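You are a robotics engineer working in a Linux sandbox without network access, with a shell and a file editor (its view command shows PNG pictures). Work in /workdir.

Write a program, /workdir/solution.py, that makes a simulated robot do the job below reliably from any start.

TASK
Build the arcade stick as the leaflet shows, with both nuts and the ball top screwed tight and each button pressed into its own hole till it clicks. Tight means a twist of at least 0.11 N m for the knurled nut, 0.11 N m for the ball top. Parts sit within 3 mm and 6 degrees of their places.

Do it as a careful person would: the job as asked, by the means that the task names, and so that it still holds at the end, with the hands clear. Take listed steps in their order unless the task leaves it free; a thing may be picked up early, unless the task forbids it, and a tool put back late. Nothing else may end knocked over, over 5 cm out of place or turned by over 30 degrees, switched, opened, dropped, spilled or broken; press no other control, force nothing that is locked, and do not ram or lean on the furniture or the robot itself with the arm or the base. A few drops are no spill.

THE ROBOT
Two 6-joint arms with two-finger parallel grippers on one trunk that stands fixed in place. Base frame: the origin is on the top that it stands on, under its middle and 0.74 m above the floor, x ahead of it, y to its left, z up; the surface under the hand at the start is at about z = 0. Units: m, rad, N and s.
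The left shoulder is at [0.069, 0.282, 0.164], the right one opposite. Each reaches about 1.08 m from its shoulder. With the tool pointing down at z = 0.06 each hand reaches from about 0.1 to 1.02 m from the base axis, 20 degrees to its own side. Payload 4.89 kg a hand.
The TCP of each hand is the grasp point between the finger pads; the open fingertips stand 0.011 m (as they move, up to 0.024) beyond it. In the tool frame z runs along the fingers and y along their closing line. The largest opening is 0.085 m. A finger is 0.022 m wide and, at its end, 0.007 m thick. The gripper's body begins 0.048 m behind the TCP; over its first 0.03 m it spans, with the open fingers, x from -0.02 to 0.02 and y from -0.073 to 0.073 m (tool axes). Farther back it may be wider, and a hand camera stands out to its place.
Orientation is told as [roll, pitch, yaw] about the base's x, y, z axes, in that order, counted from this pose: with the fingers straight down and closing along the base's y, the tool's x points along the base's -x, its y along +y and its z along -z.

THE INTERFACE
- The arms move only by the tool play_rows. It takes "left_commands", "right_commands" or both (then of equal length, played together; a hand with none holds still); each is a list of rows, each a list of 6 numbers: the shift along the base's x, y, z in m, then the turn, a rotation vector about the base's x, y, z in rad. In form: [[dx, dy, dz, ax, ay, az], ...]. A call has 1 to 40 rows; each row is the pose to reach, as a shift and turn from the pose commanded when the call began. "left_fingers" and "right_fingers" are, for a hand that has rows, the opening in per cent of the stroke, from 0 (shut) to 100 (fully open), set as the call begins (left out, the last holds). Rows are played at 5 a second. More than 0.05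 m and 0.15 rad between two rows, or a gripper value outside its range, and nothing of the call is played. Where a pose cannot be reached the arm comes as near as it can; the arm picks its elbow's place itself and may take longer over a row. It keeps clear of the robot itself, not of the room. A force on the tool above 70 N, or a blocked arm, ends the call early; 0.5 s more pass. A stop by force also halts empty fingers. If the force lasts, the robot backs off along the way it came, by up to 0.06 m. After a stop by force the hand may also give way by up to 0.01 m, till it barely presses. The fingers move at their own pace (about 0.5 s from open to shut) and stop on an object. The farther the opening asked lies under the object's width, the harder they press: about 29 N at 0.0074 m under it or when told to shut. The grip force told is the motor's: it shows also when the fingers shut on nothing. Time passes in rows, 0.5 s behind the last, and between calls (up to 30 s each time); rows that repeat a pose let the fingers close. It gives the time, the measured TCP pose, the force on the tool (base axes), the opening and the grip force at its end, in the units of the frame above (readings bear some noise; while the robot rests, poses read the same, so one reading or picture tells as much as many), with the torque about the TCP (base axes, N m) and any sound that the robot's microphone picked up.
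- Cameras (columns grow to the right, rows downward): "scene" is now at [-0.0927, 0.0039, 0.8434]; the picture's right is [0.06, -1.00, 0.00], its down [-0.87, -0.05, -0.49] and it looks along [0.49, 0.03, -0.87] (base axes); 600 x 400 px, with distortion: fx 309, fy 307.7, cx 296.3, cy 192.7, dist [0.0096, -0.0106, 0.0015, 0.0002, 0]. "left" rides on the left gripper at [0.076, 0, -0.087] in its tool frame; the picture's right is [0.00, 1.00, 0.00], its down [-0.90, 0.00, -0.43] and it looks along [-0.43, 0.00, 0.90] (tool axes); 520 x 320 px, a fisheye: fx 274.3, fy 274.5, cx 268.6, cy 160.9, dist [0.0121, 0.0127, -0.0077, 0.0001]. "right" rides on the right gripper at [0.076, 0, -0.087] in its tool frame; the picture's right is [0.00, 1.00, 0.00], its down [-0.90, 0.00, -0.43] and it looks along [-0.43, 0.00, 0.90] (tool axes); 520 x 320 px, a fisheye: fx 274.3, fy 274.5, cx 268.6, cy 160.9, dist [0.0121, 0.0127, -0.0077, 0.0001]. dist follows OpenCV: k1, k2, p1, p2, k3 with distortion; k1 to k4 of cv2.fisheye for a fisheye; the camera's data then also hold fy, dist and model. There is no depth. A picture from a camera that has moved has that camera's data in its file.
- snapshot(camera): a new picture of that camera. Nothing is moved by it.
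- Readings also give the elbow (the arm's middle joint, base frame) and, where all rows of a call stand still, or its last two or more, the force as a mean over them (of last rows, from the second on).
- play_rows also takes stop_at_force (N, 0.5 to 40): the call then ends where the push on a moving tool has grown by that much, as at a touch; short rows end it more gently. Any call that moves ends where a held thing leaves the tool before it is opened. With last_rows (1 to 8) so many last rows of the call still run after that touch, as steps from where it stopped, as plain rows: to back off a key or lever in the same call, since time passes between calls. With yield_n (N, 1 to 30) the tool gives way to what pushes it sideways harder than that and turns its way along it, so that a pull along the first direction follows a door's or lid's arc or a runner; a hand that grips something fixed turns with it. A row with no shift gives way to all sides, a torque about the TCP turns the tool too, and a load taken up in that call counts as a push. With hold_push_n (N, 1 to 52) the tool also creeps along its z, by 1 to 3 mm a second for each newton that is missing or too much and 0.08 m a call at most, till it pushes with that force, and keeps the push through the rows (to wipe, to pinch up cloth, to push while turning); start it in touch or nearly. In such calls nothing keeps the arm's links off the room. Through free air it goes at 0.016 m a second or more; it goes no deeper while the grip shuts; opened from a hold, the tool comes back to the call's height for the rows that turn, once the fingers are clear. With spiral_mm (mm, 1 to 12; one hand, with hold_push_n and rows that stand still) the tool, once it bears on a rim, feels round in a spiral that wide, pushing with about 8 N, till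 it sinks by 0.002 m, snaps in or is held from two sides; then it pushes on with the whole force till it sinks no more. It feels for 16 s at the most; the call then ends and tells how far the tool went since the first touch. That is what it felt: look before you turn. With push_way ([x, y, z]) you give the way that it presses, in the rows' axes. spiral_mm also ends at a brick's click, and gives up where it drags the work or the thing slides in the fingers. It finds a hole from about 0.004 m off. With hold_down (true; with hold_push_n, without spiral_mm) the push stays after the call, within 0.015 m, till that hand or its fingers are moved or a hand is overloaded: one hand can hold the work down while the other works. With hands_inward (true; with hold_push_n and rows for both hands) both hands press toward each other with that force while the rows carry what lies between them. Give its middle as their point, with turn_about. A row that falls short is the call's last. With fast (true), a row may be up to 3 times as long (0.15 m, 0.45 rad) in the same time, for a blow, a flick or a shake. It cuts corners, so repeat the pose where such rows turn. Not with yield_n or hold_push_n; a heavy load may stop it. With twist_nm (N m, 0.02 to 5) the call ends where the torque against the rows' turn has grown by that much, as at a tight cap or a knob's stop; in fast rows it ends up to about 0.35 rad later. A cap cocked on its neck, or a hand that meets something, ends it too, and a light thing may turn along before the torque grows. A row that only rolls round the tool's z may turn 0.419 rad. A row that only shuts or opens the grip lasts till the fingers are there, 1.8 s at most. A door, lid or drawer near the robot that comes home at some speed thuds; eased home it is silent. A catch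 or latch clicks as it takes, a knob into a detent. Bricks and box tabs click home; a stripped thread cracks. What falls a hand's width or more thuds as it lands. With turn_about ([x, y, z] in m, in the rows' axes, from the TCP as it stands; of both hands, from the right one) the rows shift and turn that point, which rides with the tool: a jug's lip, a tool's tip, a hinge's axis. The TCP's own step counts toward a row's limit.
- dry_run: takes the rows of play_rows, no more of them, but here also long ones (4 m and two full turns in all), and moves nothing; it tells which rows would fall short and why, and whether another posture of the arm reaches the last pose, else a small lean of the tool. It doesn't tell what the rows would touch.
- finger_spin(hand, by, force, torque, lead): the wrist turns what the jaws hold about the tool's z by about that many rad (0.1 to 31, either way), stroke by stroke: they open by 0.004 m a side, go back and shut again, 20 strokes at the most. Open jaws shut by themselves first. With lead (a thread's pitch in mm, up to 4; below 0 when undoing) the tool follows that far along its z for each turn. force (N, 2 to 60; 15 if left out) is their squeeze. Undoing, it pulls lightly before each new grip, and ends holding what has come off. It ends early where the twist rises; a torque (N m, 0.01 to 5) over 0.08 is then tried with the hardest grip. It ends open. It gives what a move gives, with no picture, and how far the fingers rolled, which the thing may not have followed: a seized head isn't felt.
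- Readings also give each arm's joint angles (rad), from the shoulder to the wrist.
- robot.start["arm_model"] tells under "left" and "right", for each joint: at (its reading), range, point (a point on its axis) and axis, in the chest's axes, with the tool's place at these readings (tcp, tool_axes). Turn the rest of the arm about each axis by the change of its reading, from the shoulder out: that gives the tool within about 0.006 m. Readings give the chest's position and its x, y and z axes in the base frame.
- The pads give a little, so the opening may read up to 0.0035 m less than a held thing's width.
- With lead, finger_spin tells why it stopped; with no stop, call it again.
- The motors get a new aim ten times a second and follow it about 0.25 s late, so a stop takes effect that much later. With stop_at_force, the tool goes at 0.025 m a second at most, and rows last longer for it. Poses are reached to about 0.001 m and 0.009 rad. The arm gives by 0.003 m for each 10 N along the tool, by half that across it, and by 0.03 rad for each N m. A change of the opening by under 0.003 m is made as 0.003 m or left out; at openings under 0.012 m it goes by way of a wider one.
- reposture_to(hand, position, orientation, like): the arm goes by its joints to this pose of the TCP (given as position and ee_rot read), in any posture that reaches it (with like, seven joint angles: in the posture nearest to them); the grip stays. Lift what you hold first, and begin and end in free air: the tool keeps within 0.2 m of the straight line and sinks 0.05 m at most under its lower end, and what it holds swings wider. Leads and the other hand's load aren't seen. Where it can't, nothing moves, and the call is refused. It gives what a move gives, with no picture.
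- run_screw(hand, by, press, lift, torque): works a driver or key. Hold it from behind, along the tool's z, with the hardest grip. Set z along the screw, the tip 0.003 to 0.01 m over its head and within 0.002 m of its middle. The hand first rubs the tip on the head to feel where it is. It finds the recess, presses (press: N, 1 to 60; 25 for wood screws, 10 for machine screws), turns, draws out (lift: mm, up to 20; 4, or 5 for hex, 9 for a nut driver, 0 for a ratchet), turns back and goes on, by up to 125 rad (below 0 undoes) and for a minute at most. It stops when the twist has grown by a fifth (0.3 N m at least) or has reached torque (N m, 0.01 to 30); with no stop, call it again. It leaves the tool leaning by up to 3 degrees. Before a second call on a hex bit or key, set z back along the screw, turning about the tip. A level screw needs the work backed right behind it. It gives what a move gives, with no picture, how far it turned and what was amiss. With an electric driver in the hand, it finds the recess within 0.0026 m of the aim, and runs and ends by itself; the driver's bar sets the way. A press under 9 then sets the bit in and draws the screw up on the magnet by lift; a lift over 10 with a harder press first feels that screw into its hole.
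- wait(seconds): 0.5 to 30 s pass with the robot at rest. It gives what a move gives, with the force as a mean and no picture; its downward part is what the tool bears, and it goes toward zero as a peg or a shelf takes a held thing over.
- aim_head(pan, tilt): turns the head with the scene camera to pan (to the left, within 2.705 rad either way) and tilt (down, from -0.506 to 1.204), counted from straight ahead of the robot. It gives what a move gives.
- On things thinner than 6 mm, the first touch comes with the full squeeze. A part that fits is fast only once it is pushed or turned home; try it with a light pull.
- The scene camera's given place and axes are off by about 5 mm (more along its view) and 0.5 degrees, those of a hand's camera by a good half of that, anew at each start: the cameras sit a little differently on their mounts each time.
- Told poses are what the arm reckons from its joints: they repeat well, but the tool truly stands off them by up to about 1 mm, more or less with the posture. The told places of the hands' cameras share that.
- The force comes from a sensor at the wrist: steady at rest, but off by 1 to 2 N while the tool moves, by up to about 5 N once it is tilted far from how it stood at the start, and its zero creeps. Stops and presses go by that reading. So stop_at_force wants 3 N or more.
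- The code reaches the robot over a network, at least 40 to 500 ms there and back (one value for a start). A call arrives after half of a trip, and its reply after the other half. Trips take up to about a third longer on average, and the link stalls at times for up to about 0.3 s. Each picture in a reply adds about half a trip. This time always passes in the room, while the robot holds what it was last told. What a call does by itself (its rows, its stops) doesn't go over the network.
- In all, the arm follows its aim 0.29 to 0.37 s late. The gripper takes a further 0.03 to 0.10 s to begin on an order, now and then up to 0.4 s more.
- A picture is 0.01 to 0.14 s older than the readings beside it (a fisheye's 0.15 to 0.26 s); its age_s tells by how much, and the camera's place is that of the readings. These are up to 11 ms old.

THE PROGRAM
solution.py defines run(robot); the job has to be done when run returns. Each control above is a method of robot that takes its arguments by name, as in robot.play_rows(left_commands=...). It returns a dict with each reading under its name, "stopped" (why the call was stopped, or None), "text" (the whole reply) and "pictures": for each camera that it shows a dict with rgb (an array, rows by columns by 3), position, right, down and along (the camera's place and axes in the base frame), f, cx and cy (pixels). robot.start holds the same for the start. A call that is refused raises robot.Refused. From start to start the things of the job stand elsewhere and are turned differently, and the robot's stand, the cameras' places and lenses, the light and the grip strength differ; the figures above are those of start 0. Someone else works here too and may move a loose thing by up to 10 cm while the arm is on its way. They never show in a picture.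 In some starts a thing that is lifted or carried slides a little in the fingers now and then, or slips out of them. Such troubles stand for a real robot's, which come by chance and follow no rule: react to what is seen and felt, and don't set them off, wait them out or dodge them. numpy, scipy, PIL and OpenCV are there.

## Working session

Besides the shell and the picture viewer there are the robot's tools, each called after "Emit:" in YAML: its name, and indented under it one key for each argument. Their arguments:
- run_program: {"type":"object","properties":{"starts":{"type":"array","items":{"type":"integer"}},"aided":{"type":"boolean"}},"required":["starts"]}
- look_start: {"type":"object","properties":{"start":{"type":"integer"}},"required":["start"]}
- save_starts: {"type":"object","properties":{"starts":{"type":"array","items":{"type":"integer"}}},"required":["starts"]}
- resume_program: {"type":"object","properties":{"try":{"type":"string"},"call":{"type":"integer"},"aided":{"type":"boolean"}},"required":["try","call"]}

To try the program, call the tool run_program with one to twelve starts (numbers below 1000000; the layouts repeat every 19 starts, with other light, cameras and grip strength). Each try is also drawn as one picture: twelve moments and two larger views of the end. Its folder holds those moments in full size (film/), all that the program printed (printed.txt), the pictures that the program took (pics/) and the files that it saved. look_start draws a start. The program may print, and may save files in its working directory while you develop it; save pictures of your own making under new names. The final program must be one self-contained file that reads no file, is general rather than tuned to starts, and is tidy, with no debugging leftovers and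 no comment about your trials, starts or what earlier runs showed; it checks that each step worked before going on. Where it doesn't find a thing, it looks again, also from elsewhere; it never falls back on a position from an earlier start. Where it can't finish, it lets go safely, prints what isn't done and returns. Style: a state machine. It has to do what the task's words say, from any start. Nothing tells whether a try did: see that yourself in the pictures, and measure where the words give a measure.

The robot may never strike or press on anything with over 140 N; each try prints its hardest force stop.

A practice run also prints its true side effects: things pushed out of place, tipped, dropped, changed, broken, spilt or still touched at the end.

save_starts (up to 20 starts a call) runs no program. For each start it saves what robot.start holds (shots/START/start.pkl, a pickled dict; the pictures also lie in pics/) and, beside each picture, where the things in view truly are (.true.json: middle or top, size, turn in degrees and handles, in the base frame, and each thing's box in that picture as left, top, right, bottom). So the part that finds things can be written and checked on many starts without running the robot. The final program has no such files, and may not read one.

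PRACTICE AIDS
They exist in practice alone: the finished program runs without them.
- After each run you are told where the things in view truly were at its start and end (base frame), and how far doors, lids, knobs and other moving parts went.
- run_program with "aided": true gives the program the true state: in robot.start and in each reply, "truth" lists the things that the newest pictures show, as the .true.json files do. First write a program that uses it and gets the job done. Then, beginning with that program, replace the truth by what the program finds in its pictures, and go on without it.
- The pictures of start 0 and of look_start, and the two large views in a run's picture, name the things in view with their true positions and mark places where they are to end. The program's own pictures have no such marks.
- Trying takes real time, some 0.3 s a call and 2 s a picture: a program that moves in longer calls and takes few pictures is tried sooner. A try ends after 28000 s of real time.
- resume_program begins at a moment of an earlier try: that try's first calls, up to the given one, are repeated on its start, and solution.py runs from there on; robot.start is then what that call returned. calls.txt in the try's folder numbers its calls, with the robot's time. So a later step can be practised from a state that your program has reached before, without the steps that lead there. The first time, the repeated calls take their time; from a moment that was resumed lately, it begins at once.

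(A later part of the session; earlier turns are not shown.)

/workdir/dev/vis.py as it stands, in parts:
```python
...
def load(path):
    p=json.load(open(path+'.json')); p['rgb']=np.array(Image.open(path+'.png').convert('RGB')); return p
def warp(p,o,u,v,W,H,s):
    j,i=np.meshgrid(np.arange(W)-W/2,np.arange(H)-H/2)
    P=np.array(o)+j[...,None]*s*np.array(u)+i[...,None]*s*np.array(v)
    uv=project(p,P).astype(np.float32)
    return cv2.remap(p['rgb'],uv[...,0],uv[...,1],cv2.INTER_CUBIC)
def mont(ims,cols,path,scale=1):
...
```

View /workdir/a.png

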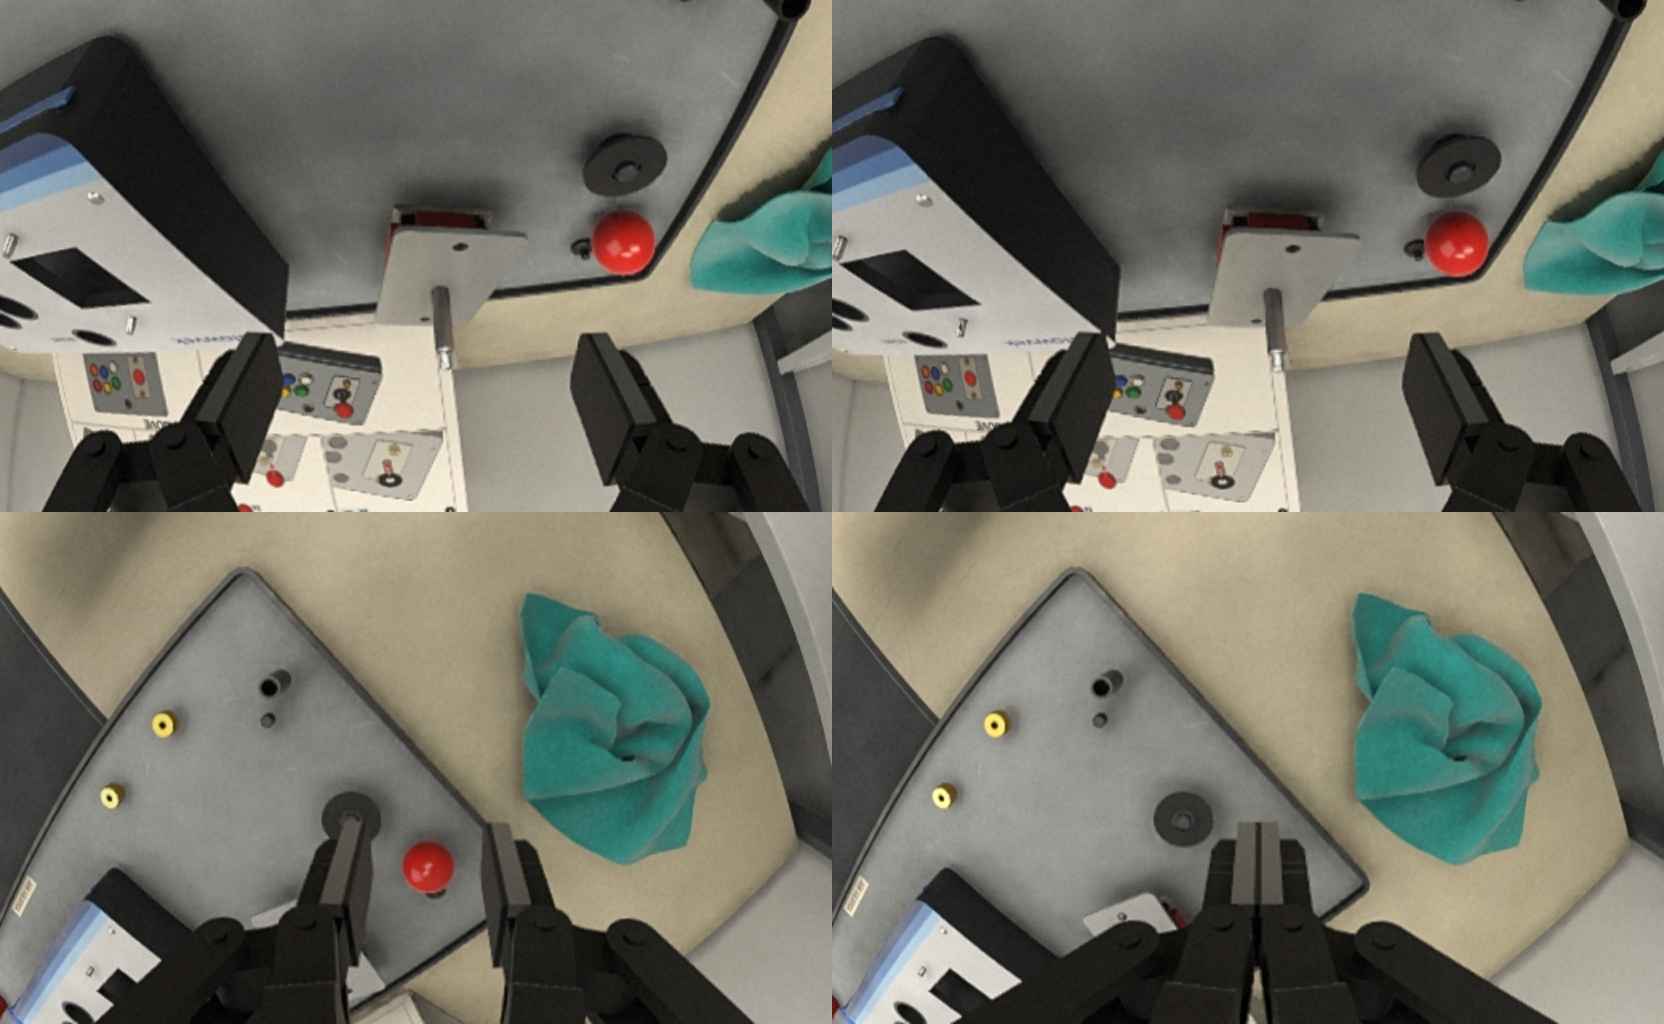

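```bash
cd /workdir; cat >> dev/vis.py <<'EOF'
from scipy.spatial.transform import Rotation as Rot
def rays(p,uv):
    uv=np.asarray(uv,float)
    a=(uv[...,0]-p['cx'])/p['f']; b=(uv[...,1]-p['cy'])/p['fy']; td=np.hypot(a,b); th=td.copy(); k=p['dist']
    for _ in range(8):
        t2=th*th; th=td/(1+t2*(k[0]+t2*(k[1]+t2*(k[2]+t2*k[3]))))
    s=np.sin(th)/np.maximum(td,1e-9)
    return np.stack([a*s,b*s,np.cos(th)],-1)
def axes(p): return np.stack([p['right'],p['down'],p['along']],1)
def corr(p,c):
    q=dict(p); A=axes(p); A=Rot.from_matrix(A).as_matrix(); q['position']=np.array(p['position'])+A@c[:3]; A=A@Rot.from_rotvec(c[3:]).as_matrix()
    q['right'],q['down'],q['along']=A.T; return q
def grid(im,s,step=0.005,cx=None,cy=None):
    im=im.copy(); H,W=im.shape[:2]; n=step/s; ov=im.copy()
    for k in range(-40,41):
        col=(255,255,0) if k==0 else ((0,255,255) if k%2==0 else (0,160,255))
        x=int(round(W/2+k*n)); y=int(round(H/2+k*n))
        cv2.line(ov,(x,0),(x,H),col,1); cv2.line(ov,(0,y),(W,y),col,1)
    return cv2.addWeighted(im,0.72,ov,0.28,0)
EOF
python3 -c "
import sys; sys.path.insert(0,'dev')
from vis import *
cl=pickle.load(open('dev/cal0_left.pkl','rb'))
L=lambda n,r='002': corr(pickle.load(open('runs/'+r+'_start0/'+n+'.pkl','rb')),cl)
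a=np.radians(72); u=np.array([np.cos(a),np.sin(a),0]); v=np.array([-np.sin(a),np.cos(a),0])
for z in (0.034,0.036,0.038,0.040):
  for n in ('l_0','l_1','l_2','l_3'):
    im=warp(L(n),[0.43,0.214,z],u,-v,400,600,0.0002)
    g=cv2.GaussianBlur(cv2.cvtColor(im,cv2.COLOR_RGB2GRAY),(0,0),1)
    cs,_=cv2.findContours((g<115).astype(np.uint8),cv2.RETR_LIST,cv2.CHAIN_APPROX_NONE)
    for c in cs:
        A=cv2.contourArea(c)
        if 200<A<1000:
            (x,y),(w,h),an=cv2.minAreaRect(c)
            print(z,n,round((x-200)/5,1),round(-(y-300)/5,1),round(w/5,1),round(h/5,1),end='; ')
  print()
ims=[grid(warp(L('l_1'),[0.4287,0.214,0.0365],u,-v,500,600,0.0002),0.0002)]
p=L('s_0','004')
ims.append(grid(warp(p,[0.4287,0.214,0.05],[0,-1,0],[0,0,-1],500,600,0.00015),0.00015))
ims.append(grid(warp(p,[0.363+0.032-0.001,0.0615,0.053],[0.6,-0.8,0],[0,0,-1],500,600,0.0001),0.0001))
ims.append(grid(warp(p,[0.375,0.3,0.02],[0.4,-0.9,0],[0,0,-1],500,600,0.00012),0.00012))
mont(ims,4,'a.png')
"
```

```text
0.034 l_0 0.6 -41.0 5.8 6.0; 0.034 l_0 0.8 40.2 5.9 5.9; 0.034 l_1 0.7 -41.7 6.2 6.2; 0.034 l_1 9.3 -23.0 3.6 5.4; 0.034 l_1 -1.1 -7.6 18.6 2.7; 0.034 l_1 0.8 40.1 7.0 7.0; 0.034 l_2 -31.2 6.3 6.5 3.8; 0.034 l_2 -0.3 39.2 5.9 6.1; 0.034 l_3 -0.8 38.5 6.2 6.4; 
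0.036 l_0 0.3 -39.7 5.8 5.8; 0.036 l_0 0.5 40.5 5.9 5.9; 0.036 l_1 0.4 -40.3 6.2 6.1; 0.036 l_1 8.9 -21.8 3.6 5.4; 0.036 l_1 -1.4 -6.5 18.4 2.7; 0.036 l_1 0.5 40.5 6.9 6.8; 0.036 l_2 -29.8 8.6 6.1 3.7; 0.036 l_2 0.4 40.4 5.9 5.9; 0.036 l_3 0.1 40.2 6.0 6.2; 
0.038 l_0 0.1 -38.6 5.6 5.8; 0.038 l_0 0.3 40.9 5.8 5.8; 0.038 l_1 0.1 -38.8 6.1 6.1; 0.038 l_1 8.7 -20.0 6.1 3.2; 0.038 l_1 -1.7 -5.5 18.1 2.6; 0.038 l_1 0.3 40.9 6.8 6.8; 0.038 l_2 -29.0 9.3 6.5 3.7; 0.038 l_2 1.1 41.6 5.8 6.1; 0.038 l_3 1.2 41.7 6.1 6.1; 
0.04 l_0 -0.1 -37.6 5.6 5.8; 0.04 l_0 0.1 41.2 5.8 5.7; 0.04 l_1 -30.5 -58.7 2.5 5.8; 0.04 l_1 -0.2 -37.4 6.1 5.9; 0.04 l_1 8.0 -19.3 3.4 5.2; 0.04 l_1 -1.9 -4.5 18.0 2.6; 0.04 l_1 0.0 41.3 6.6 6.8; 0.04 l_2 -38.8 6.5 13.4 2.4; 0.04 l_2 -28.1 11.1 5.8 3.7; 0.04 l_2 1.9 42.7 5.8 5.8; 0.04 l_3 2.1 43.3 5.9 5.9; 
```

View /workdir/a.png

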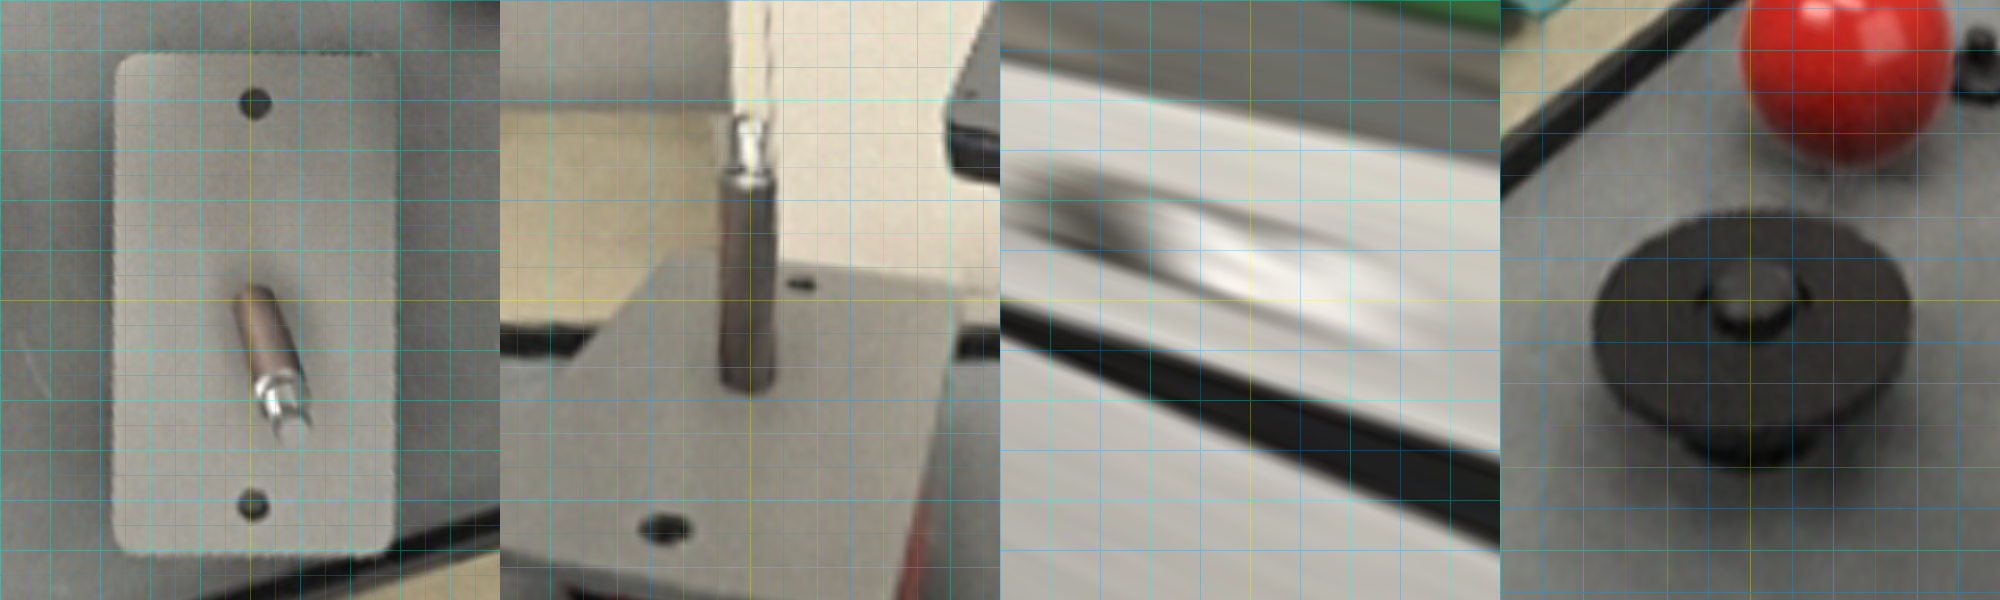

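```bash
cd /workdir
cat > dev/s1_core.py <<'EOF'
"""Builds the arcade stick: lever unit, nuts, shaft cover, dust washer, ball top, buttons."""
import math

import cv2
import numpy as np
from scipy.ndimage import map_coordinates
from scipy.optimize import least_squares
from scipy.spatial.transform import Rotation

MM = 1e-3
UP = np.array([0.0, 0.0, 1.0])
HANDS = ("left", "right")
SIDE = {"left": 1.0, "right": -1.0}

# The gripper. A hand's attitude is its turn from "fingers down, closing along y".
TOOL_AXES = np.diag([-1.0, 1.0, -1.0])
CAMERA_AT = np.array([-0.076, 0.0, 0.087])
STROKE = 0.085


class Trouble(Exception):
    """A step did not work as planned."""


def turn(vector):
    return Rotation.from_rotvec(vector).as_matrix()


def turn_vector(matrix):
    return Rotation.from_matrix(matrix).as_rotvec()


def yawed(angle):
    return turn([0.0, 0.0, angle])


def wrap(angle, period=2 * math.pi):
    return (angle + period / 2) % period - period / 2


def unit(vector):
    return vector / np.maximum(np.linalg.norm(vector, axis=-1, keepdims=True), 1e-12)


def heading(angle):
    angle = np.asarray(angle, float)
    return np.stack([np.cos(angle), np.sin(angle), np.zeros_like(angle)], -1)


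def at_height(point, z):
    return np.array([point[0], point[1], z])


def tip_depth(opening):
    """How far the fingertips stand beyond the TCP at this opening."""
    return math.sqrt(0.057 ** 2 - (opening / 2 - 0.0055) ** 2) - 0.0325


# ---------------------------------------------------------------- cameras

class View:
    """A picture with its camera; `mount` is the measured error of the camera's mounting."""

    def __init__(self, picture, mount=None):
        self.picture = picture
        self.rgb = np.asarray(picture["rgb"])
        axes = np.stack([picture["right"], picture["down"], picture["along"]], 1)
        self.axes = Rotation.from_matrix(axes).as_matrix()
        self.eye = np.array(picture["position"], float)
        if mount is not None:
            self.eye = self.eye + self.axes @ mount[:3]
            self.axes = self.axes @ turn(mount[3:])
        self.focal = np.array([picture["f"], picture.get("fy", picture["f"])])
        self.centre = np.array([picture["cx"], picture["cy"]])
        self.dist = np.array(picture.get("dist", [0.0] * 5))
        self.fisheye = picture.get("model") == "fisheye"

    def _bend(self, square):
        k = self.dist
        if self.fisheye:
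            return 1 + square * (k[0] + square * (k[1] + square * (k[2] + square * k[3])))
        return 1 + square * (k[0] + square * (k[1] + square * k[4]))

    def pixels(self, points):
        local = (np.asarray(points, float) - self.eye) @ self.axes
        radius = np.maximum(np.hypot(local[..., 0], local[..., 1]), 1e-12)
        angle = np.minimum(np.arctan2(radius, local[..., 2]), 1.35 if self.fisheye else 1.05)
        reach = angle if self.fisheye else np.tan(angle)
        scale = reach * self._bend(reach * reach) / radius
        return local[..., :2] * scale[..., None] * self.focal + self.centre

    def rays(self, pixels):
        flat = (np.asarray(pixels, float) - self.centre) / self.focal
        bent = np.maximum(np.linalg.norm(flat, axis=-1), 1e-12)
        reach = bent
        for _ in range(6):
            reach = bent / self._bend(reach * reach)
        angle = reach if self.fisheye else np.arctan(reach)
        local = np.concatenate([flat * (np.sin(angle) / bent)[..., None], np.cos(angle)[..., None]], -1)
        return local @ self.axes.T

    def on_plane(self, pixels, z):
        rays = self.rays(pixels)
        return self.eye + rays * ((z - self.eye[2]) / np.minimum(rays[..., 2], -1e-3))[..., None]

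    def inside(self, pixels, margin=2):
        rows, columns = self.rgb.shape[:2]
        return ((pixels[..., 0] >= margin) & (pixels[..., 0] <= columns - 1 - margin)
                & (pixels[..., 1] >= margin) & (pixels[..., 1] <= rows - 1 - margin))

    def grey(self):
        return self.rgb.astype(np.float32).mean(2)

    def plan_view(self, image, middle, half, step):
        """`image` laid onto the level plane through `middle`: rows run along x, columns along y."""
        x = middle[0] + np.arange(-half[0], half[0] + step / 2, step)
        y = middle[1] + np.arange(-half[1], half[1] + step / 2, step)
        points = np.stack(np.broadcast_arrays(x[:, None], y[None, :], middle[2]), -1)
        pixels = self.pixels(points).astype(np.float32)
        flat = cv2.remap(image, pixels[..., 0], pixels[..., 1], cv2.INTER_LINEAR, borderMode=cv2.BORDER_REPLICATE)
        return flat, points, pixels


def sample(image, pixels):
    where = [pixels[..., 1], pixels[..., 0]]
    if image.ndim == 2:
        return map_coordinates(image, where, order=1, mode="nearest", output=np.float32)
    return np.stack([sample(image[..., k], pixels) for k in range(image.shape[2])], -1)


# ---------------------------------------------------------------- the case

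PANEL_Z = 0.053
CASE_HALF = np.array([0.130, 0.085])
HOLES = {"green": (22, 8), "yellow": (59, 20), "red": (96, 16), "start": (-4, 58),
         "white": (22, -31), "blue": (59, -19), "orange": (96, -23)}
RING = {name: (15.2 if name == "start" else 18.2) * MM for name in HOLES}
WELL = np.array([-62.0, -8.0]) * MM
WELL_HALF = 25.4 * MM
STUD_REACH = 40 * MM
STUD_HEIGHT = 9 * MM


def placed(pose, local, lift=0.0):
    """Points of a level frame (x, y, z, yaw) in the base frame."""
    local = np.asarray(local, float)
    return (pose[:3] + lift * UP + local[..., :1] * heading(pose[3])
            + local[..., 1:2] * heading(pose[3] + math.pi / 2))


def localised(pose, points):
    return (points - pose[:3]) @ yawed(pose[3])[:, :2]


def hole(name):
    return np.array(HOLES[name]) * MM


def panel_outline(names, with_well):
    """Points and outward normals of the panel's dark marks, with the middle and reach of each."""
    around = heading(np.arange(48) * math.pi / 24)[:, :2]
    marks = [(hole(name) + around * RING[name], around, hole(name), RING[name], 1.0) for name in names]
    along = np.linspace(-0.021, 0.021, 16)[:, None]
    for normal in heading(np.arange(4) * math.pi / 2)[:, :2] if with_well else ():
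        points = WELL + normal * WELL_HALF + along * [-normal[1], normal[0]]
        marks.append((points, np.tile(normal, (16, 1)), WELL, WELL_HALF, 0.0))
    return np.vstack([np.column_stack([p, n, np.tile([*middle, reach, round_], (len(p), 1))])
                      for p, n, middle, reach, round_ in marks])


def panel_edges(view, pose, outline, span):
    """Pixels where the marks' edges are seen, each with its row of the outline."""
    offsets = np.linspace(-span, span, 41)
    pixels = view.pixels(placed(pose, outline[:, None, :2] + offsets[None, :, None] * outline[:, None, 2:4]))
    profile = sample(view.grey(), pixels)
    seen = view.inside(pixels).all(1) & (pixels[..., 1].max(1) < 192)
    bright = profile[:, -6:].mean(1)
    dark = profile[:, 8:12].mean(1) if span < 0.003 else 0.35 * bright
    below = profile < ((bright + dark) / 2)[:, None]
    last = 40 - np.argmax(below[:, ::-1], 1)
    level = np.percentile(bright[seen], 75) if seen.any() else 0.0
    good = np.flatnonzero(seen & below.any(1) & (last < 35) & (dark < 0.6 * bright) & (bright > 0.65 * level)
                          & (profile[:, -6:].min(1) > 0.85 * bright))
    last = last[good]
    share = ((bright + dark)[good] / 2 - profile[good, last]) / (profile[good, last + 1] - profile[good, last])
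    return pixels[good, last] * (1 - share[:, None]) + pixels[good, last + 1] * share[:, None], outline[good]


def panel_misses(view, pose, pixels, outline):
    """How far (mm) the seen edges lie from the marks."""
    off = localised(pose, view.on_plane(pixels, pose[2])) - outline[:, 4:6]
    reach = np.where(outline[:, 7] > 0, np.linalg.norm(off, axis=1), (off * outline[:, 2:4]).sum(1))
    return (reach - outline[:, 6]) / MM


def fit_panel(pictures, pose, mount, outline, spans, calibrate=False):
    """Fits the case's pose (and the camera's mounting); also gives how many edge points agree."""
    for span in spans:
        edges = [panel_edges(View(picture, mount), pose, outline, span) for picture in pictures]

        def unpack(x):
            return (pose + x[:4], mount + x[4:]) if calibrate else (pose + [x[0], x[1], 0.0, x[2]], mount)

        def misses(x):
            new_pose, new_mount = unpack(x)
            return np.concatenate([panel_misses(View(picture, new_mount), new_pose, *edge)
                                   for picture, edge in zip(pictures, edges)] + [x * 10.0])

        result = least_squares(misses, np.zeros(10 if calibrate else 3), loss="cauchy",
                               f_scale=span * 120, x_scale=MM)
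        pose, mount = unpack(result.x)
    return pose, mount, int((np.abs(result.fun[:-len(result.x)]) < 0.4).sum())


def search_panel(view, names, with_well, middle, half):
    """The case's rough pose, by matching the pattern of its holes in a plan view."""
    step = 2.5 * MM
    flat, points, _ = view.plan_view(view.grey(), at_height(middle, PANEL_Z), half, step)
    flat = np.log(flat + 25.0)
    grid = np.arange(-56, 57) * step
    grid = np.stack(np.broadcast_arrays(grid[:, None], grid[None, :], 0.0), -1)
    best = (-1.0, None)
    for yaw in np.radians(np.arange(0, 360, 3)):
        local = grid @ yawed(yaw)[:, :2]
        used = (np.abs(local[..., 0]) < 0.122) & (local[..., 1] > -0.055) & (local[..., 1] < 0.079)
        dark = np.zeros_like(used)
        for name in HOLES:
            distance = np.linalg.norm(local - hole(name), axis=-1)
            if name in names:
                dark |= distance < RING[name]
            else:
                used &= distance > RING[name] + 0.003
        if with_well:
            dark |= np.abs(local - WELL).max(-1) < WELL_HALF
        else:
            used &= (np.abs(local - WELL) > [0.035, 0.055]).any(-1)
        weight = used.astype(np.float32)
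        pattern = (weight * (dark[used].mean() - dark)).astype(np.float32)
        total, power, match = (cv2.matchTemplate(image, kernel, cv2.TM_CCORR) for image, kernel in
                               ((flat, weight), (flat * flat, weight), (flat, pattern)))
        spread = np.maximum(power - total ** 2 / weight.sum(), 0.02 * weight.sum())
        score = match / np.sqrt(spread * (pattern ** 2).sum())
        row, column = np.unravel_index(score.argmax(), score.shape)
        if score[row, column] > best[0]:
            best = (score[row, column], np.r_[points[row + 56, column + 56], wrap(yaw)])
    return best


# ---------------------------------------------------------------- an arm

class Arm:
    """One arm, with the pose that it was last told and its camera's measured mounting."""

    def __init__(self, job, hand):
        self.job, self.hand, self.side = job, hand, SIDE[hand]
        self.mount = np.zeros(6)
        self.sync()

    def read(self, name):
        return np.array(self.job.reply[f"{self.hand}_{name}"], float)

    @property
    def position(self):
        return self.read("position")

    @property
    def attitude(self):
        return Rotation.from_euler("xyz", self.read("ee_rot")).as_matrix()

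    @property
    def width(self):
        return float(self.read("width"))

    def sync(self):
        self.aim, self.aim_attitude = self.position, self.attitude

    def rows(self, poses):
        return [[float(v) for v in (*(position - self.aim), *turn_vector(attitude @ self.aim_attitude.T))]
                for position, attitude in poses]

    def play(self, poses, opening=None, **options):
        """Plays the poses in one call; True if the hand got to the last."""
        if opening is not None:
            options[f"{self.hand}_fingers"] = float(np.clip(100 * opening / STROKE, 0, 100))
        self.job.call("play_rows", **{f"{self.hand}_commands": self.rows(poses)}, **options)
        self.aim, self.aim_attitude = poses[-1]
        arrived = (not self.job.reply["stopped"] and np.linalg.norm(self.position - self.aim) < 0.003
                   and np.linalg.norm(turn_vector(self.attitude @ self.aim_attitude.T)) < 0.02)
        if not arrived:
            self.sync()
        return arrived

    def line(self, position, attitude, step=0.04, turn_step=0.13, start=None):
        first, first_attitude = start or (self.aim, self.aim_attitude)
        shift, twist = position - first, turn_vector(attitude @ first_attitude.T)
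        count = max(1, math.ceil(max(np.linalg.norm(shift) / step, np.linalg.norm(twist) / turn_step)))
        return [(first + shift * k / count, turn(twist * k / count) @ first_attitude) for k in range(1, count + 1)]

    def follow(self, poses, opening=None, rest=1):
        poses = poses + poses[-1:] * rest
        for first in range(0, len(poses), 38):
            if not self.play(poses[first:first + 38], opening):
                raise Trouble(f"the {self.hand} arm stopped short: {self.job.reply['stopped']}")

    def move(self, position=None, attitude=None, opening=None, step=0.04, rest=1):
        position = self.aim if position is None else np.asarray(position, float)
        attitude = self.aim_attitude if attitude is None else attitude
        self.follow(self.line(position, attitude, step), opening, rest)

    def look(self):
        self.job.call("snapshot", camera=self.hand)
        return View(self.job.reply["pictures"][self.hand], self.mount)
EOF
cat > dev/devjob.py <<'EOF'

import pickle
class DevJob:
    def __init__(self, robot):
        self.robot = robot; self.reply = dict(robot.start)
        self.arms = {h: Arm(self, h) for h in HANDS}
    def call(self, name, **kw):
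        self.reply = {**self.reply, 'stopped': None, **getattr(self.robot, name)(**kw)}
        return self.reply
    def show(self, a, tag=''):
        l = self.reply; h = a.hand
        extra = [x for x in l['text'].split('\n') if not x.startswith(('left', 'right', 'chest', 'head', 'time', 'stops so', 'truth'))]
        print(tag, 't', l['time'], 'p', l[h+'_position'], 'r', l[h+'_ee_rot'], 'F', l[h+'_contact_force'], 'T', l[h+'_ft_torque'], 'w', l[h+'_width'], 'g', l[h+'_grip_force'], extra)
    def truth(self, name, k=0):
        return [t for t in self.reply['truth'] if name in t['name']][k]
    def snap(self, a, name):
        v = a.look(); pickle.dump((v.picture, a.mount, a.position, a.attitude, a.width), open(name + '.pkl', 'wb')); return v
EOF
cat > dev/e1.py <<'EOF'
def run(robot):
    j = DevJob(robot); L, R = j.arms['left'], j.arms['right']
    L.move([0.4, 0.4, 0.25]); R.move([0.4, -0.4, 0.25])
    j.call('snapshot', camera='scene')
    sc, pose = search_panel(View(j.reply['pictures']['scene']), list(HOLES), True, [0.36, 0], (0.32, 0.45)); print(sc, pose)
    L.move(at_height(pose, 0.16))
    pics = []
    for yaw, z in ((0.9, 0.15), (0, 0.11), (-1.1, 0.15), (-2.2, 0.11)):
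        L.move(at_height(pose, z) + 0.01 * heading(yaw), yawed(yaw), rest=2); pics.append(L.look().picture)
    pose, L.mount, n = fit_panel(pics, pose, L.mount, panel_outline(HOLES, True), (0.009, 0.007, 0.005, 0.0025, 0.0025), True)
    print(list(pose), list(L.mount), n)
    L.move([0.4, 0.2, 0.16], np.eye(3)); j.show(L)
    for d in ([0.0003, 0, 0], [0.0003, 0, 0], [0.0003, 0, 0], [0.0003, 0, 0], [-0.0003, 0, 0], [-0.0003, 0, 0], [0, 0.0003, 0], [0, 0.0003, 0], [0, 0.0003, 0], [0, -0.0003, 0], [0, 0, -0.01], [0, 0, -0.01], [0, 0, -0.01]):
        L.move(L.aim + d, rest=0); print(np.round(L.aim, 4), L.position, L.read('ee_rot'))
    for p in ([0.146, 0.236, 0.03], [0.16, 0.297, 0.03], [0.226, 0.418, 0.03], [0.144, 0.155, 0.03], [0.15, -0.51, 0.03], [0.595, 0.339, 0.03]):
        r = robot.dry_run(left_commands=L.rows([(np.array(p) + [0, 0, 0.12], np.eye(3)), (np.array(p), np.eye(3))])); print(p, r['text'], r.keys())
    for p in ([0.122, -0.255, 0.03], [0.15, -0.51, 0.03], [0.206, -0.451, 0.03], [0.188, -0.374, 0.03], [0.165, -0.299, 0.03], [0.245, -0.389, 0.03]):
        r = robot.dry_run(right_commands=R.rows([(np.array(p) + [0, 0, 0.12], np.eye(3)), (np.array(p), np.eye(3))])); print(p, r['text'])
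EOF
cat dev/s1_core.py dev/devjob.py dev/e1.py > solution.py
```

```text
(no output)
```

Emit:
run_program:
  starts: [0]
  aided: true

```text
start 0: the program ran to its end; ended at 38 s after 38 calls; force stops 0; side effects: none; picture: runs/005_start0/film.png
truly, at the start (base frame, m): arcade stick case middle [0.363, 0.0, 0.034], turned -91.0 degrees; lever unit middle [0.43, 0.214, 0.041], turned 72.0 degrees; shaft cover middle [0.285, 0.328, 0.02], turned -167.0 degrees; dust washer middle [0.376, 0.3, 0.018], turned -91.0 degrees; knurled nut middle [0.25, 0.185, 0.012], turned -116.0 degrees; knurled nut middle [0.25, 0.257, 0.012], turned -145.0 degrees; ball top middle [0.435, 0.313, 0.021], turned -19.0 degrees; small start button middle [0.489, 0.035, 0.019], turned -68.0 degrees; green arcade button middle [0.464, -0.312, 0.019], turned 59.0 degrees; yellow arcade button middle [0.36, -0.185, 0.019], turned -91.0 degrees; red arcade button middle [0.249, -0.235, 0.019], turned 115.0 degrees; white arcade button middle [0.241, -0.301, 0.019], turned 163.0 degrees; blue arcade button middle [0.285, -0.184, 0.019], turned -91.0 degrees; orange arcade button middle [0.39, -0.31, 0.019], turned 143.0 degrees; arcade stick leaflet middle [0.625, 0.0, 0.133], turned -90.0 degrees; microfibre cloth middle [0.453, 0.472, 0.019], its own corners [[0.443, 0.539, 0.001], [0.343, 0.473, 0.01], [0.379, 0.451, 0.049], [0.596, 0.472, 0.001]], 28% lying open
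truly, at the end (base frame, m): arcade stick case middle [0.363, 0.0, 0.034], turned -91.0 degrees; lever unit middle [0.43, 0.214, 0.041], turned 72.0 degrees; shaft cover middle [0.285, 0.328, 0.02], turned -167.0 degrees; dust washer middle [0.376, 0.3, 0.018], turned -91.0 degrees; knurled nut middle [0.25, 0.185, 0.012], turned -116.0 degrees; knurled nut middle [0.25, 0.257, 0.012], turned -145.0 degrees; ball top middle [0.435, 0.313, 0.021], turned -19.0 degrees; small start button middle [0.489, 0.035, 0.019], turned -68.0 degrees; green arcade button middle [0.464, -0.312, 0.019], turned 59.0 degrees; yellow arcade button middle [0.36, -0.185, 0.019], turned -91.0 degrees; red arcade button middle [0.249, -0.235, 0.019], turned 115.0 degrees; white arcade button middle [0.241, -0.301, 0.019], turned 163.0 degrees; blue arcade button middle [0.285, -0.184, 0.019], turned -91.0 degrees; orange arcade button middle [0.39, -0.31, 0.019], turned 143.0 degrees; grey job tray middle [0.363, 0.0, 0.011], turned -91.0 degrees; microfibre cloth middle [0.453, 0.472, 0.019], its own corners [[0.443, 0.539, 0.001], [0.343, 0.473, 0.01], [0.379, 0.451, 0.049], [0.596, 0.472, 0.001]], 28% lying open
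's body; short by 0.039 m and 0.0 rad; no clear posture reaches the last pose from here; it does with the tool turned by [0.367, 0.367, 0.0] rad about the base axes) dict_keys(['stopped', 'text', 'left hand would fall short', 'truth', 'pictures'])
[0.226, 0.418, 0.03] left hand would fall short: row 1, 2 (row 1: the arm would meet the robot's body; short by 0.031 m and 0.0 rad; no clear posture reaches the last pose from here; it does with the tool turned by [-0.367, 0.367, 0.0] rad about the base axes) dict_keys(['stopped', 'text', 'left hand would fall short', 'truth', 'pictures'])
[0.144, 0.155, 0.03] every row is in reach dict_keys(['stopped', 'text', 'every row is in reach', 'truth', 'pictures'])
[0.15, -0.51, 0.03] left hand would fall short: row 1, 2 (row 1: the arm would meet the other arm; short by 0.294 m and 0.0 rad; no clear posture reaches the last pose from here) dict_keys(['stopped', 'text', 'left hand would fall short', 'truth', 'pictures'])
[0.595, 0.339, 0.03] every row is in reach dict_keys(['stopped', 'text', 'every row is in reach', 'truth', 'pictures'])
[0.122, -0.255, 0.03] right hand would fall short: row 1, 2 (row 1: the arm would meet the robot's body; short by 0.037 m and 0.0 rad; no clear posture reaches the last pose from here; it does with the tool turned by [-0.524, 0.0, 0.0] rad about the base axes)
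[0.15, -0.51, 0.03] right hand would fall short: row 1, 2 (row 1: the arm would meet the robot's body; short by 0.126 m and 0.0 rad; no clear posture reaches the last pose from here)
[0.206, -0.451, 0.03] right hand would fall short: row 1, 2 (row 1: the arm would meet the robot's body; short by 0.072 m and 0.0 rad; no clear posture reaches the last pose from here; it does with the tool turned by [0.0, 0.524, 0.0] rad about the base axes)
[0.188, -0.374, 0.03] right hand would fall short: row 1, 2 (row 1: the arm would meet the robot's body; short by 0.055 m and 0.0 rad; no clear posture reaches the last pose from here)
[0.165, -0.299, 0.03] right hand would fall short: row 1, 2 (row 1: the arm would meet the robot's body; short by 0.033 m and 0.0 rad; no clear posture reaches the last pose from here; it does with the tool turned by [-0.524, 0.0, 0.0] rad about the base axes)
[0.245, -0.389, 0.03] right hand would fall short: row 2 (row 2: the arm would meet the robot's body; short by 0.101 m and 0.0 rad; no clear posture reaches the last pose from here; it does with the tool turned by [-0.262, 0.0, 0.0] rad about the base axes)
```

```bash
cd /workdir; cat $(ls -d runs/* | tail -1)/printed.txt
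```

```text
0.91087294 [ 0.3525      0.005       0.053      -1.57079633]
[np.float64(0.36164491576585817), np.float64(0.00021518634048181093), np.float64(0.06024537064386881), np.float64(-1.6056682469468235)] [np.float64(0.002947779034991735), np.float64(0.00244249672295594), np.float64(-0.0052912853469262435), np.float64(0.004790725428881919), np.float64(-0.01117465760274743), np.float64(0.018346928936007034)] 907
 t 24.9 p [0.3997, 0.1999, 0.1601] r [0.0, 0.0, 0.002] F [-0.5, -0.3, -0.3] T [0.03, -0.07, 0.01] w 0.0851 g 0.0 []
[0.4003 0.2    0.16  ] [0.3999 0.1999 0.16  ] [0. 0. 0.]
[0.4006 0.2    0.16  ] [0.4007 0.2    0.16  ] [0. 0. 0.]
[0.4009 0.2    0.16  ] [0.4006 0.2    0.16  ] [0. 0. 0.]
[0.4012 0.2    0.16  ] [0.4006 0.2    0.16  ] [0. 0. 0.]
[0.4009 0.2    0.16  ] [0.4006 0.2    0.16  ] [0. 0. 0.]
[0.4006 0.2    0.16  ] [0.4006 0.2    0.16  ] [0. 0. 0.]
[0.4006 0.2003 0.16  ] [0.4006 0.2    0.16  ] [0. 0. 0.]
[0.4006 0.2006 0.16  ] [0.4007 0.2009 0.16  ] [0. 0. 0.]
[0.4006 0.2009 0.16  ] [0.4007 0.2009 0.16  ] [0. 0. 0.]
[0.4006 0.2006 0.16  ] [0.4007 0.2009 0.16  ] [0. 0. 0.]
[0.4006 0.2006 0.15  ] [0.4    0.2007 0.1502] [0. 0. 0.]
[0.4006 0.2006 0.14  ] [0.4001 0.2008 0.1395] [0. 0. 0.]
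[0.4006 0.2006 0.13  ] [0.4005 0.2007 0.1298] [0. 0. 0.]
[0.146, 0.236, 0.03] left hand would fall short: row 2 (row 2: the arm would meet the robot's body; short by 0.1 m and 0.0 rad; no clear posture reaches the last pose from here; it does with the tool turned by [0.192, 0.192, 0.0] rad about the base axes) dict_keys(['stopped', 'text', 'left hand would fall short', 'truth', 'pictures'])
[0.16, 0.297, 0.03] left hand would fall short: row 1, 2 (row 1: the arm would meet the robot's body; short by 0.039 m and 0.0 rad; no clear posture reaches the last pose from here; it does with the tool turned by [0.367, 0.367, 0.0] rad about the base axes) dict_keys(['stopped', 'text', 'left hand would fall short', 'truth', 'pictures'])
[0.226, 0.418, 0.03] left hand would fall short: row 1, 2 (row 1: the arm would meet the robot's body; short by 0.031 m and 0.0 rad; no clear posture reaches the last pose from here; it does with the tool turned by [-0.367, 0.367, 0.0] rad about the base axes) dict_keys(['stopped', 'text', 'left hand would fall short', 'truth', 'pictures'])
[0.144, 0.155, 0.03] every row is in reach dict_keys(['stopped', 'text', 'every row is in reach', 'truth', 'pictures'])
[0.15, -0.51, 0.03] left hand would fall short: row 1, 2 (row 1: the arm would meet the other arm; short by 0.294 m and 0.0 rad; no clear posture reaches the last pose from here) dict_keys(['stopped', 'text', 'left hand would fall short', 'truth', 'pictures'])
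[0.595, 0.339, 0.03] every row is in reach dict_keys(['stopped', 'text', 'every row is in reach', 'truth', 'pictures'])
[0.122, -0.255, 0.03] right hand would fall short: row 1, 2 (row 1: the arm would meet the robot's body; short by 0.037 m and 0.0 rad; no clear posture reaches the last pose from here; it does with the tool turned by [-0.524, 0.0, 0.0] rad about the base axes)
[0.15, -0.51, 0.03] right hand would fall short: row 1, 2 (row 1: the arm would meet the robot's body; short by 0.126 m and 0.0 rad; no clear posture reaches the last pose from here)
[0.206, -0.451, 0.03] right hand would fall short: row 1, 2 (row 1: the arm would meet the robot's body; short by 0.072 m and 0.0 rad; no clear posture reaches the last pose from here; it does with the tool turned by [0.0, 0.524, 0.0] rad about the base axes)
[0.188, -0.374, 0.03] right hand would fall short: row 1, 2 (row 1: the arm would meet the robot's body; short by 0.055 m and 0.0 rad; no clear posture reaches the last pose from here)
[0.165, -0.299, 0.03] right hand would fall short: row 1, 2 (row 1: the arm would meet the robot's body; short by 0.033 m and 0.0 rad; no clear posture reaches the last pose from here; it does with the tool turned by [-0.524, 0.0, 0.0] rad about the base axes)
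[0.245, -0.389, 0.03] right hand would fall short: row 2 (row 2: the arm would meet the robot's body; short by 0.101 m and 0.0 rad; no clear posture reaches the last pose from here; it does with the tool turned by [-0.262, 0.0, 0.0] rad about the base axes)
```

```bash
cd /workdir
python3 - <<'EOF'
s=open('dev/s1_core.py').read()
a=s.index('def fit_panel'); b=s.index('def search_panel')
s=s[:a]+'''def fit_panel(view, pose, outline, free_height=False):
    """Refines the case's pose in one view; also gives the edge points that agree with it."""
    free = np.eye(4)[[0, 1, 2, 3] if free_height else [0, 1, 3]]
    for span in (0.007, 0.005, 0.0025, 0.0025):
        edges = panel_edges(view, pose, outline, span)
        result = least_squares(lambda x: np.r_[panel_misses(view, pose + x @ free, *edges), 10 * x],
                               np.zeros(len(free)), loss="cauchy", f_scale=span * 120, x_scale=MM)
        pose = pose + result.x @ free
    good = np.abs(result.fun[:-len(free)]) < (0.8 if free_height else 0.45)
    return pose, (edges[0][good], edges[1][good])


def fit_mount(pictures, edges, pose):
    """The case's pose and the camera's mounting error that suit all views, and the typical miss (mm)."""
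    def misses(x):
        return np.concatenate([panel_misses(View(picture, x[4:]), pose + x[:4], *edge)
                               for picture, edge in zip(pictures, edges)] + [20 * x])

    result = least_squares(misses, np.zeros(10), loss="soft_l1", f_scale=0.3, x_scale=MM)
    return pose + result.x[:4], result.x[4:], float(np.median(np.abs(result.fun)))


'''+s[b:]
open('dev/s1_core.py','w').write(s)
EOF
cat >> dev/devjob.py <<'EOF'
    def calibrate(self, A, pose):
        pics = []; edges = []
        A.move(at_height(pose, 0.18))
        for yaw, z in ((1.1, 0.15), (0, 0.11), (-1.1, 0.15), (-2.2, 0.11)):
            yaw *= A.side
            A.move(at_height(pose, z) + 0.01 * heading(yaw), yawed(yaw), rest=2); v = A.look()
            sc, p = search_panel(v, list(HOLES), True, pose, (0.17, 0.17))
            p, e = fit_panel(v, p, panel_outline(HOLES, True), True)
            pics.append(v.picture); edges.append(e)
        pose, A.mount, n = fit_mount(pics, edges, pose)
        print(np.round(pose, 5).tolist(), np.round(A.mount, 5).tolist(), n, [len(e[0]) for e in edges])
        return pose
    def touch(self, A, dz, f=4, **kw):
        A.play(A.line(A.aim + [0, 0, dz], A.aim_attitude, 0.002), stop_at_force=f, **kw)
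    def settle(self, A, p):
        A.move(p, rest=0)
        for k in range(3):
            e = p - A.position
            if np.linalg.norm(e[:2]) < 0.0003: break
            A.move(A.aim + e * [0.7, 0.7, 0], rest=0)
EOF
cat > dev/e1.py <<'EOF'
def run(robot):
    j = DevJob(robot); L, R = j.arms['left'], j.arms['right']
    L.move([0.4, 0.4, 0.25]); R.move([0.4, -0.4, 0.25])
    pose = j.calibrate(L, np.array([0.363, 0, 0.053, -1.58]))
    L.move([0.4, 0.2, 0.16], np.eye(3))
    lev = np.array([0.4287, 0.2140, 0.0365]) + 0.0005 * heading(math.radians(72)); ly = math.radians(72 - 90)
    L.move(at_height(lev, 0.12), yawed(ly), opening=0.03, rest=2); j.snap(L, 'lev0')
    L.move(at_height(lev, 0.0365 + 0.003 + 0.0245), rest=2); j.snap(L, 'lev1')
    L.move(opening=0, rest=3); j.show(L, 'grip')
    L.move(at_height(lev, 0.14), step=0.02, rest=2); j.show(L, 'lifted'); j.snap(L, 'lev2')
    w = placed(pose, WELL)
    L.move(at_height(w, 0.14), yawed(pose[3] + math.pi / 2), rest=2); j.snap(L, 'lev3')
    j.settle(L, at_height(w, 0.053 + 0.002 + 0.0275 + 0.012)); j.show(L, 'above'); j.snap(L, 'lev4')
    j.touch(L, -0.018); j.show(L, 'down'); j.snap(L, 'lev5')
    L.move(opening=0.03, rest=2); L.move(at_height(w, 0.14), rest=2); j.snap(L, 'lev6')
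    print(j.truth('lever'))
    nut = np.array([0.25 - 0.0013, 0.185, 0.005])
    L.move(at_height(nut, 0.12), np.eye(3), opening=0.035); L.move(at_height(nut, 0.005 + 0.003 + 0.0245 + 0.02), rest=2); j.snap(L, 'nut0')
    L.move(at_height(nut, 0.005 + 0.003 + 0.0245), rest=2); j.snap(L, 'nut1')
    L.move(opening=0, rest=3); j.show(L, 'grip')
    L.move(at_height(nut, 0.14), step=0.02, rest=2); j.snap(L, 'nut2')
    s = placed(pose, WELL + [0, -0.04])
    L.move(at_height(s, 0.14)); j.settle(L, at_height(s, 0.062 + 0.0275 + 0.004)); j.show(L, 'above'); j.snap(L, 'nut3')
    j.touch(L, -0.014); j.show(L, 'down'); j.snap(L, 'nut4')
    for k in range(4):
        j.call('finger_spin', hand='left', by=31, lead=0.7, torque=0.16); j.show(L, 'spin'); print(j.reply['text'][-400:] if k == 0 else '')
        L.sync(); j.snap(L, 'nut5_%d' % k); print([t for t in j.reply['truth'] if 'nut' in t['name']])
        if j.reply['stopped']: break
    L.move(opening=0.03, rest=2); L.move(at_height(s, 0.14), rest=2); j.snap(L, 'nut6')
EOF
cat dev/s1_core.py dev/devjob.py dev/e1.py > solution.py; echo 'cat $(ls -d /workdir/runs/* | tail -1)/printed.txt' > dev/last.sh
```

```text
(no output)
```

Emit:
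run_program:
  starts: [0]
  aided: true

```text
start 0: the program ran to its end; ended at 230 s after 52 calls; force stops 0; side effects: none; picture: runs/006_start0/film.png
truly, at the start (base frame, m): arcade stick case middle [0.363, 0.0, 0.034], turned -91.0 degrees; lever unit middle [0.43, 0.214, 0.041], turned 72.0 degrees; shaft cover middle [0.285, 0.328, 0.02], turned -167.0 degrees; dust washer middle [0.376, 0.3, 0.018], turned -91.0 degrees; knurled nut middle [0.25, 0.185, 0.012], turned -116.0 degrees; knurled nut middle [0.25, 0.257, 0.012], turned -145.0 degrees; ball top middle [0.435, 0.313, 0.021], turned -19.0 degrees; small start button middle [0.489, 0.035, 0.019], turned -68.0 degrees; green arcade button middle [0.464, -0.312, 0.019], turned 59.0 degrees; yellow arcade button middle [0.36, -0.185, 0.019], turned -91.0 degrees; red arcade button middle [0.249, -0.235, 0.019], turned 115.0 degrees; white arcade button middle [0.241, -0.301, 0.019], turned 163.0 degrees; blue arcade button middle [0.285, -0.184, 0.019], turned -91.0 degrees; orange arcade button middle [0.39, -0.31, 0.019], turned 143.0 degrees; arcade stick leaflet middle [0.625, 0.0, 0.133], turned -90.0 degrees; microfibre cloth middle [0.453, 0.472, 0.019], its own corners [[0.443, 0.539, 0.001], [0.343, 0.473, 0.01], [0.379, 0.451, 0.049], [0.596, 0.472, 0.001]], 28% lying open
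truly, at the end (base frame, m): arcade stick case middle [0.362, 0.001, 0.034], turned -91.0 degrees; lever unit middle [0.355, 0.063, 0.059], turned 89.0 degrees; shaft cover middle [0.285, 0.328, 0.02], turned -167.0 degrees; dust washer middle [0.376, 0.3, 0.018], turned -91.0 degrees; knurled nut middle [0.315, 0.063, 0.062], turned -131.0 degrees; knurled nut middle [0.25, 0.257, 0.012], turned -145.0 degrees; ball top middle [0.435, 0.313, 0.021], turned -19.0 degrees; small start button middle [0.489, 0.035, 0.019], turned -68.0 degrees; green arcade button middle [0.464, -0.312, 0.019], turned 59.0 degrees; yellow arcade button middle [0.36, -0.185, 0.019], turned -91.0 degrees; red arcade button middle [0.249, -0.235, 0.019], turned 115.0 degrees; white arcade button middle [0.241, -0.301, 0.019], turned 163.0 degrees; blue arcade button middle [0.285, -0.184, 0.019], turned -91.0 degrees; orange arcade button middle [0.39, -0.31, 0.019], turned 143.0 degrees; grey job tray middle [0.363, 0.0, 0.011], turned -91.0 degrees; arcade stick leaflet middle [0.625, 0.0, 0.133], turned -90.0 degrees
uch as was asked; the commanded pose now lies on the row's line, as far along as the tool got"]
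spin t 118.7 p [0.3148, 0.0636, 0.0845] r [0.011, -0.002, 2.965] F [-0.1, -0.2, -0.2] T [0.03, -0.02, -0.01] w 0.0255 g 0.0 ['fingers rolled: 19.024', 'strokes: 7']
 0.3]
right_mean force: [-0.25, -0.21, 0.37]
right_ft_torque: [0.01, 0.04, -0.02]
right_width: 0.0851
right_grip_force: 0.0
right_joint angles: [-0.344, -0.422, 0.0, 2.147, 1.724, 1.571, -0.344]
right_elbow: [-0.102, -0.355, 0.5521]
chest position: [-0.0001, 0.0, 0.1641]
chest axes: [[1.0, 0.0, 0.0], [0.0, 1.0, 0.0], [0.0, 0.0, 1.0]]
head pan, tilt: [0.058, 1.063]
fingers rolled: 19.024
strokes: 7
[{'name': 'knurled nut', 'centre': [0.315, 0.063, 0.064], 'size': [0.015, 0.015, 0.013], 'yaw': -125.0, 'tilt': 0, 'foot_top_z': [0.058, 0.071]}, {'name': 'knurled nut', 'centre': [0.25, 0.257, 0.012], 'size': [0.015, 0.015, 0.013], 'yaw': -145.0, 'tilt': 0, 'foot_top_z': [0.005, 0.018]}]
spin t 196.3 p [0.3152, 0.063, 0.0809] r [-0.002, -0.017, -2.887] F [-0.4, 0.4, -0.2] T [-0.04, -0.04, -0.01] w 0.0255 g 0.1 ['fingers rolled: 18.361', 'strokes: 8', 'stopped: the twist at the wrist rose to the torque asked for']

[{'name': 'knurled nut', 'centre': [0.315, 0.063, 0.062], 'size': [0.015, 0.015, 0.013], 'yaw': -121.0, 'tilt': 0, 'foot_top_z': [0.056, 0.069]}, {'name': 'knurled nut', 'centre': [0.25, 0.257, 0.012], 'size': [0.015, 0.015, 0.013], 'yaw': -145.0, 'tilt': 0, 'foot_top_z': [0.005, 0.018]}]
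spin t 215.5 p [0.315, 0.063, 0.0804] r [0.002, 0.017, 0.14] F [0.0, 0.2, 0.1] T [-0.04, -0.02, -0.01] w 0.0249 g 0.0 ['fingers rolled: 0.017', 'strokes: 2', 'stopped: the twist at the wrist rose to the torque asked for']

[{'name': 'knurled nut', 'centre': [0.315, 0.063, 0.062], 'size': [0.015, 0.015, 0.013], 'yaw': -128.0, 'tilt': 0, 'foot_top_z': [0.056, 0.069]}, {'name': 'knurled nut', 'centre': [0.25, 0.257, 0.012], 'size': [0.015, 0.015, 0.013], 'yaw': -145.0, 'tilt': 0, 'foot_top_z': [0.005, 0.018]}]
spin t 227.1 p [0.315, 0.0633, 0.0801] r [0.002, 0.018, 0.07] F [-0.1, 0.5, 0.0] T [-0.06, -0.02, 0.02] w 0.0244 g 0.0 ['fingers rolled: 0.017', 'strokes: 2', 'stopped: the twist at the wrist rose to the torque asked for']

[{'name': 'knurled nut', 'centre': [0.315, 0.063, 0.062], 'size': [0.015, 0.015, 0.013], 'yaw': -131.0, 'tilt': 0, 'foot_top_z': [0.056, 0.069]}, {'name': 'knurled nut', 'centre': [0.25, 0.257, 0.012], 'size': [0.015, 0.015, 0.013], 'yaw': -145.0, 'tilt': 0, 'foot_top_z': [0.005, 0.018]}]
```

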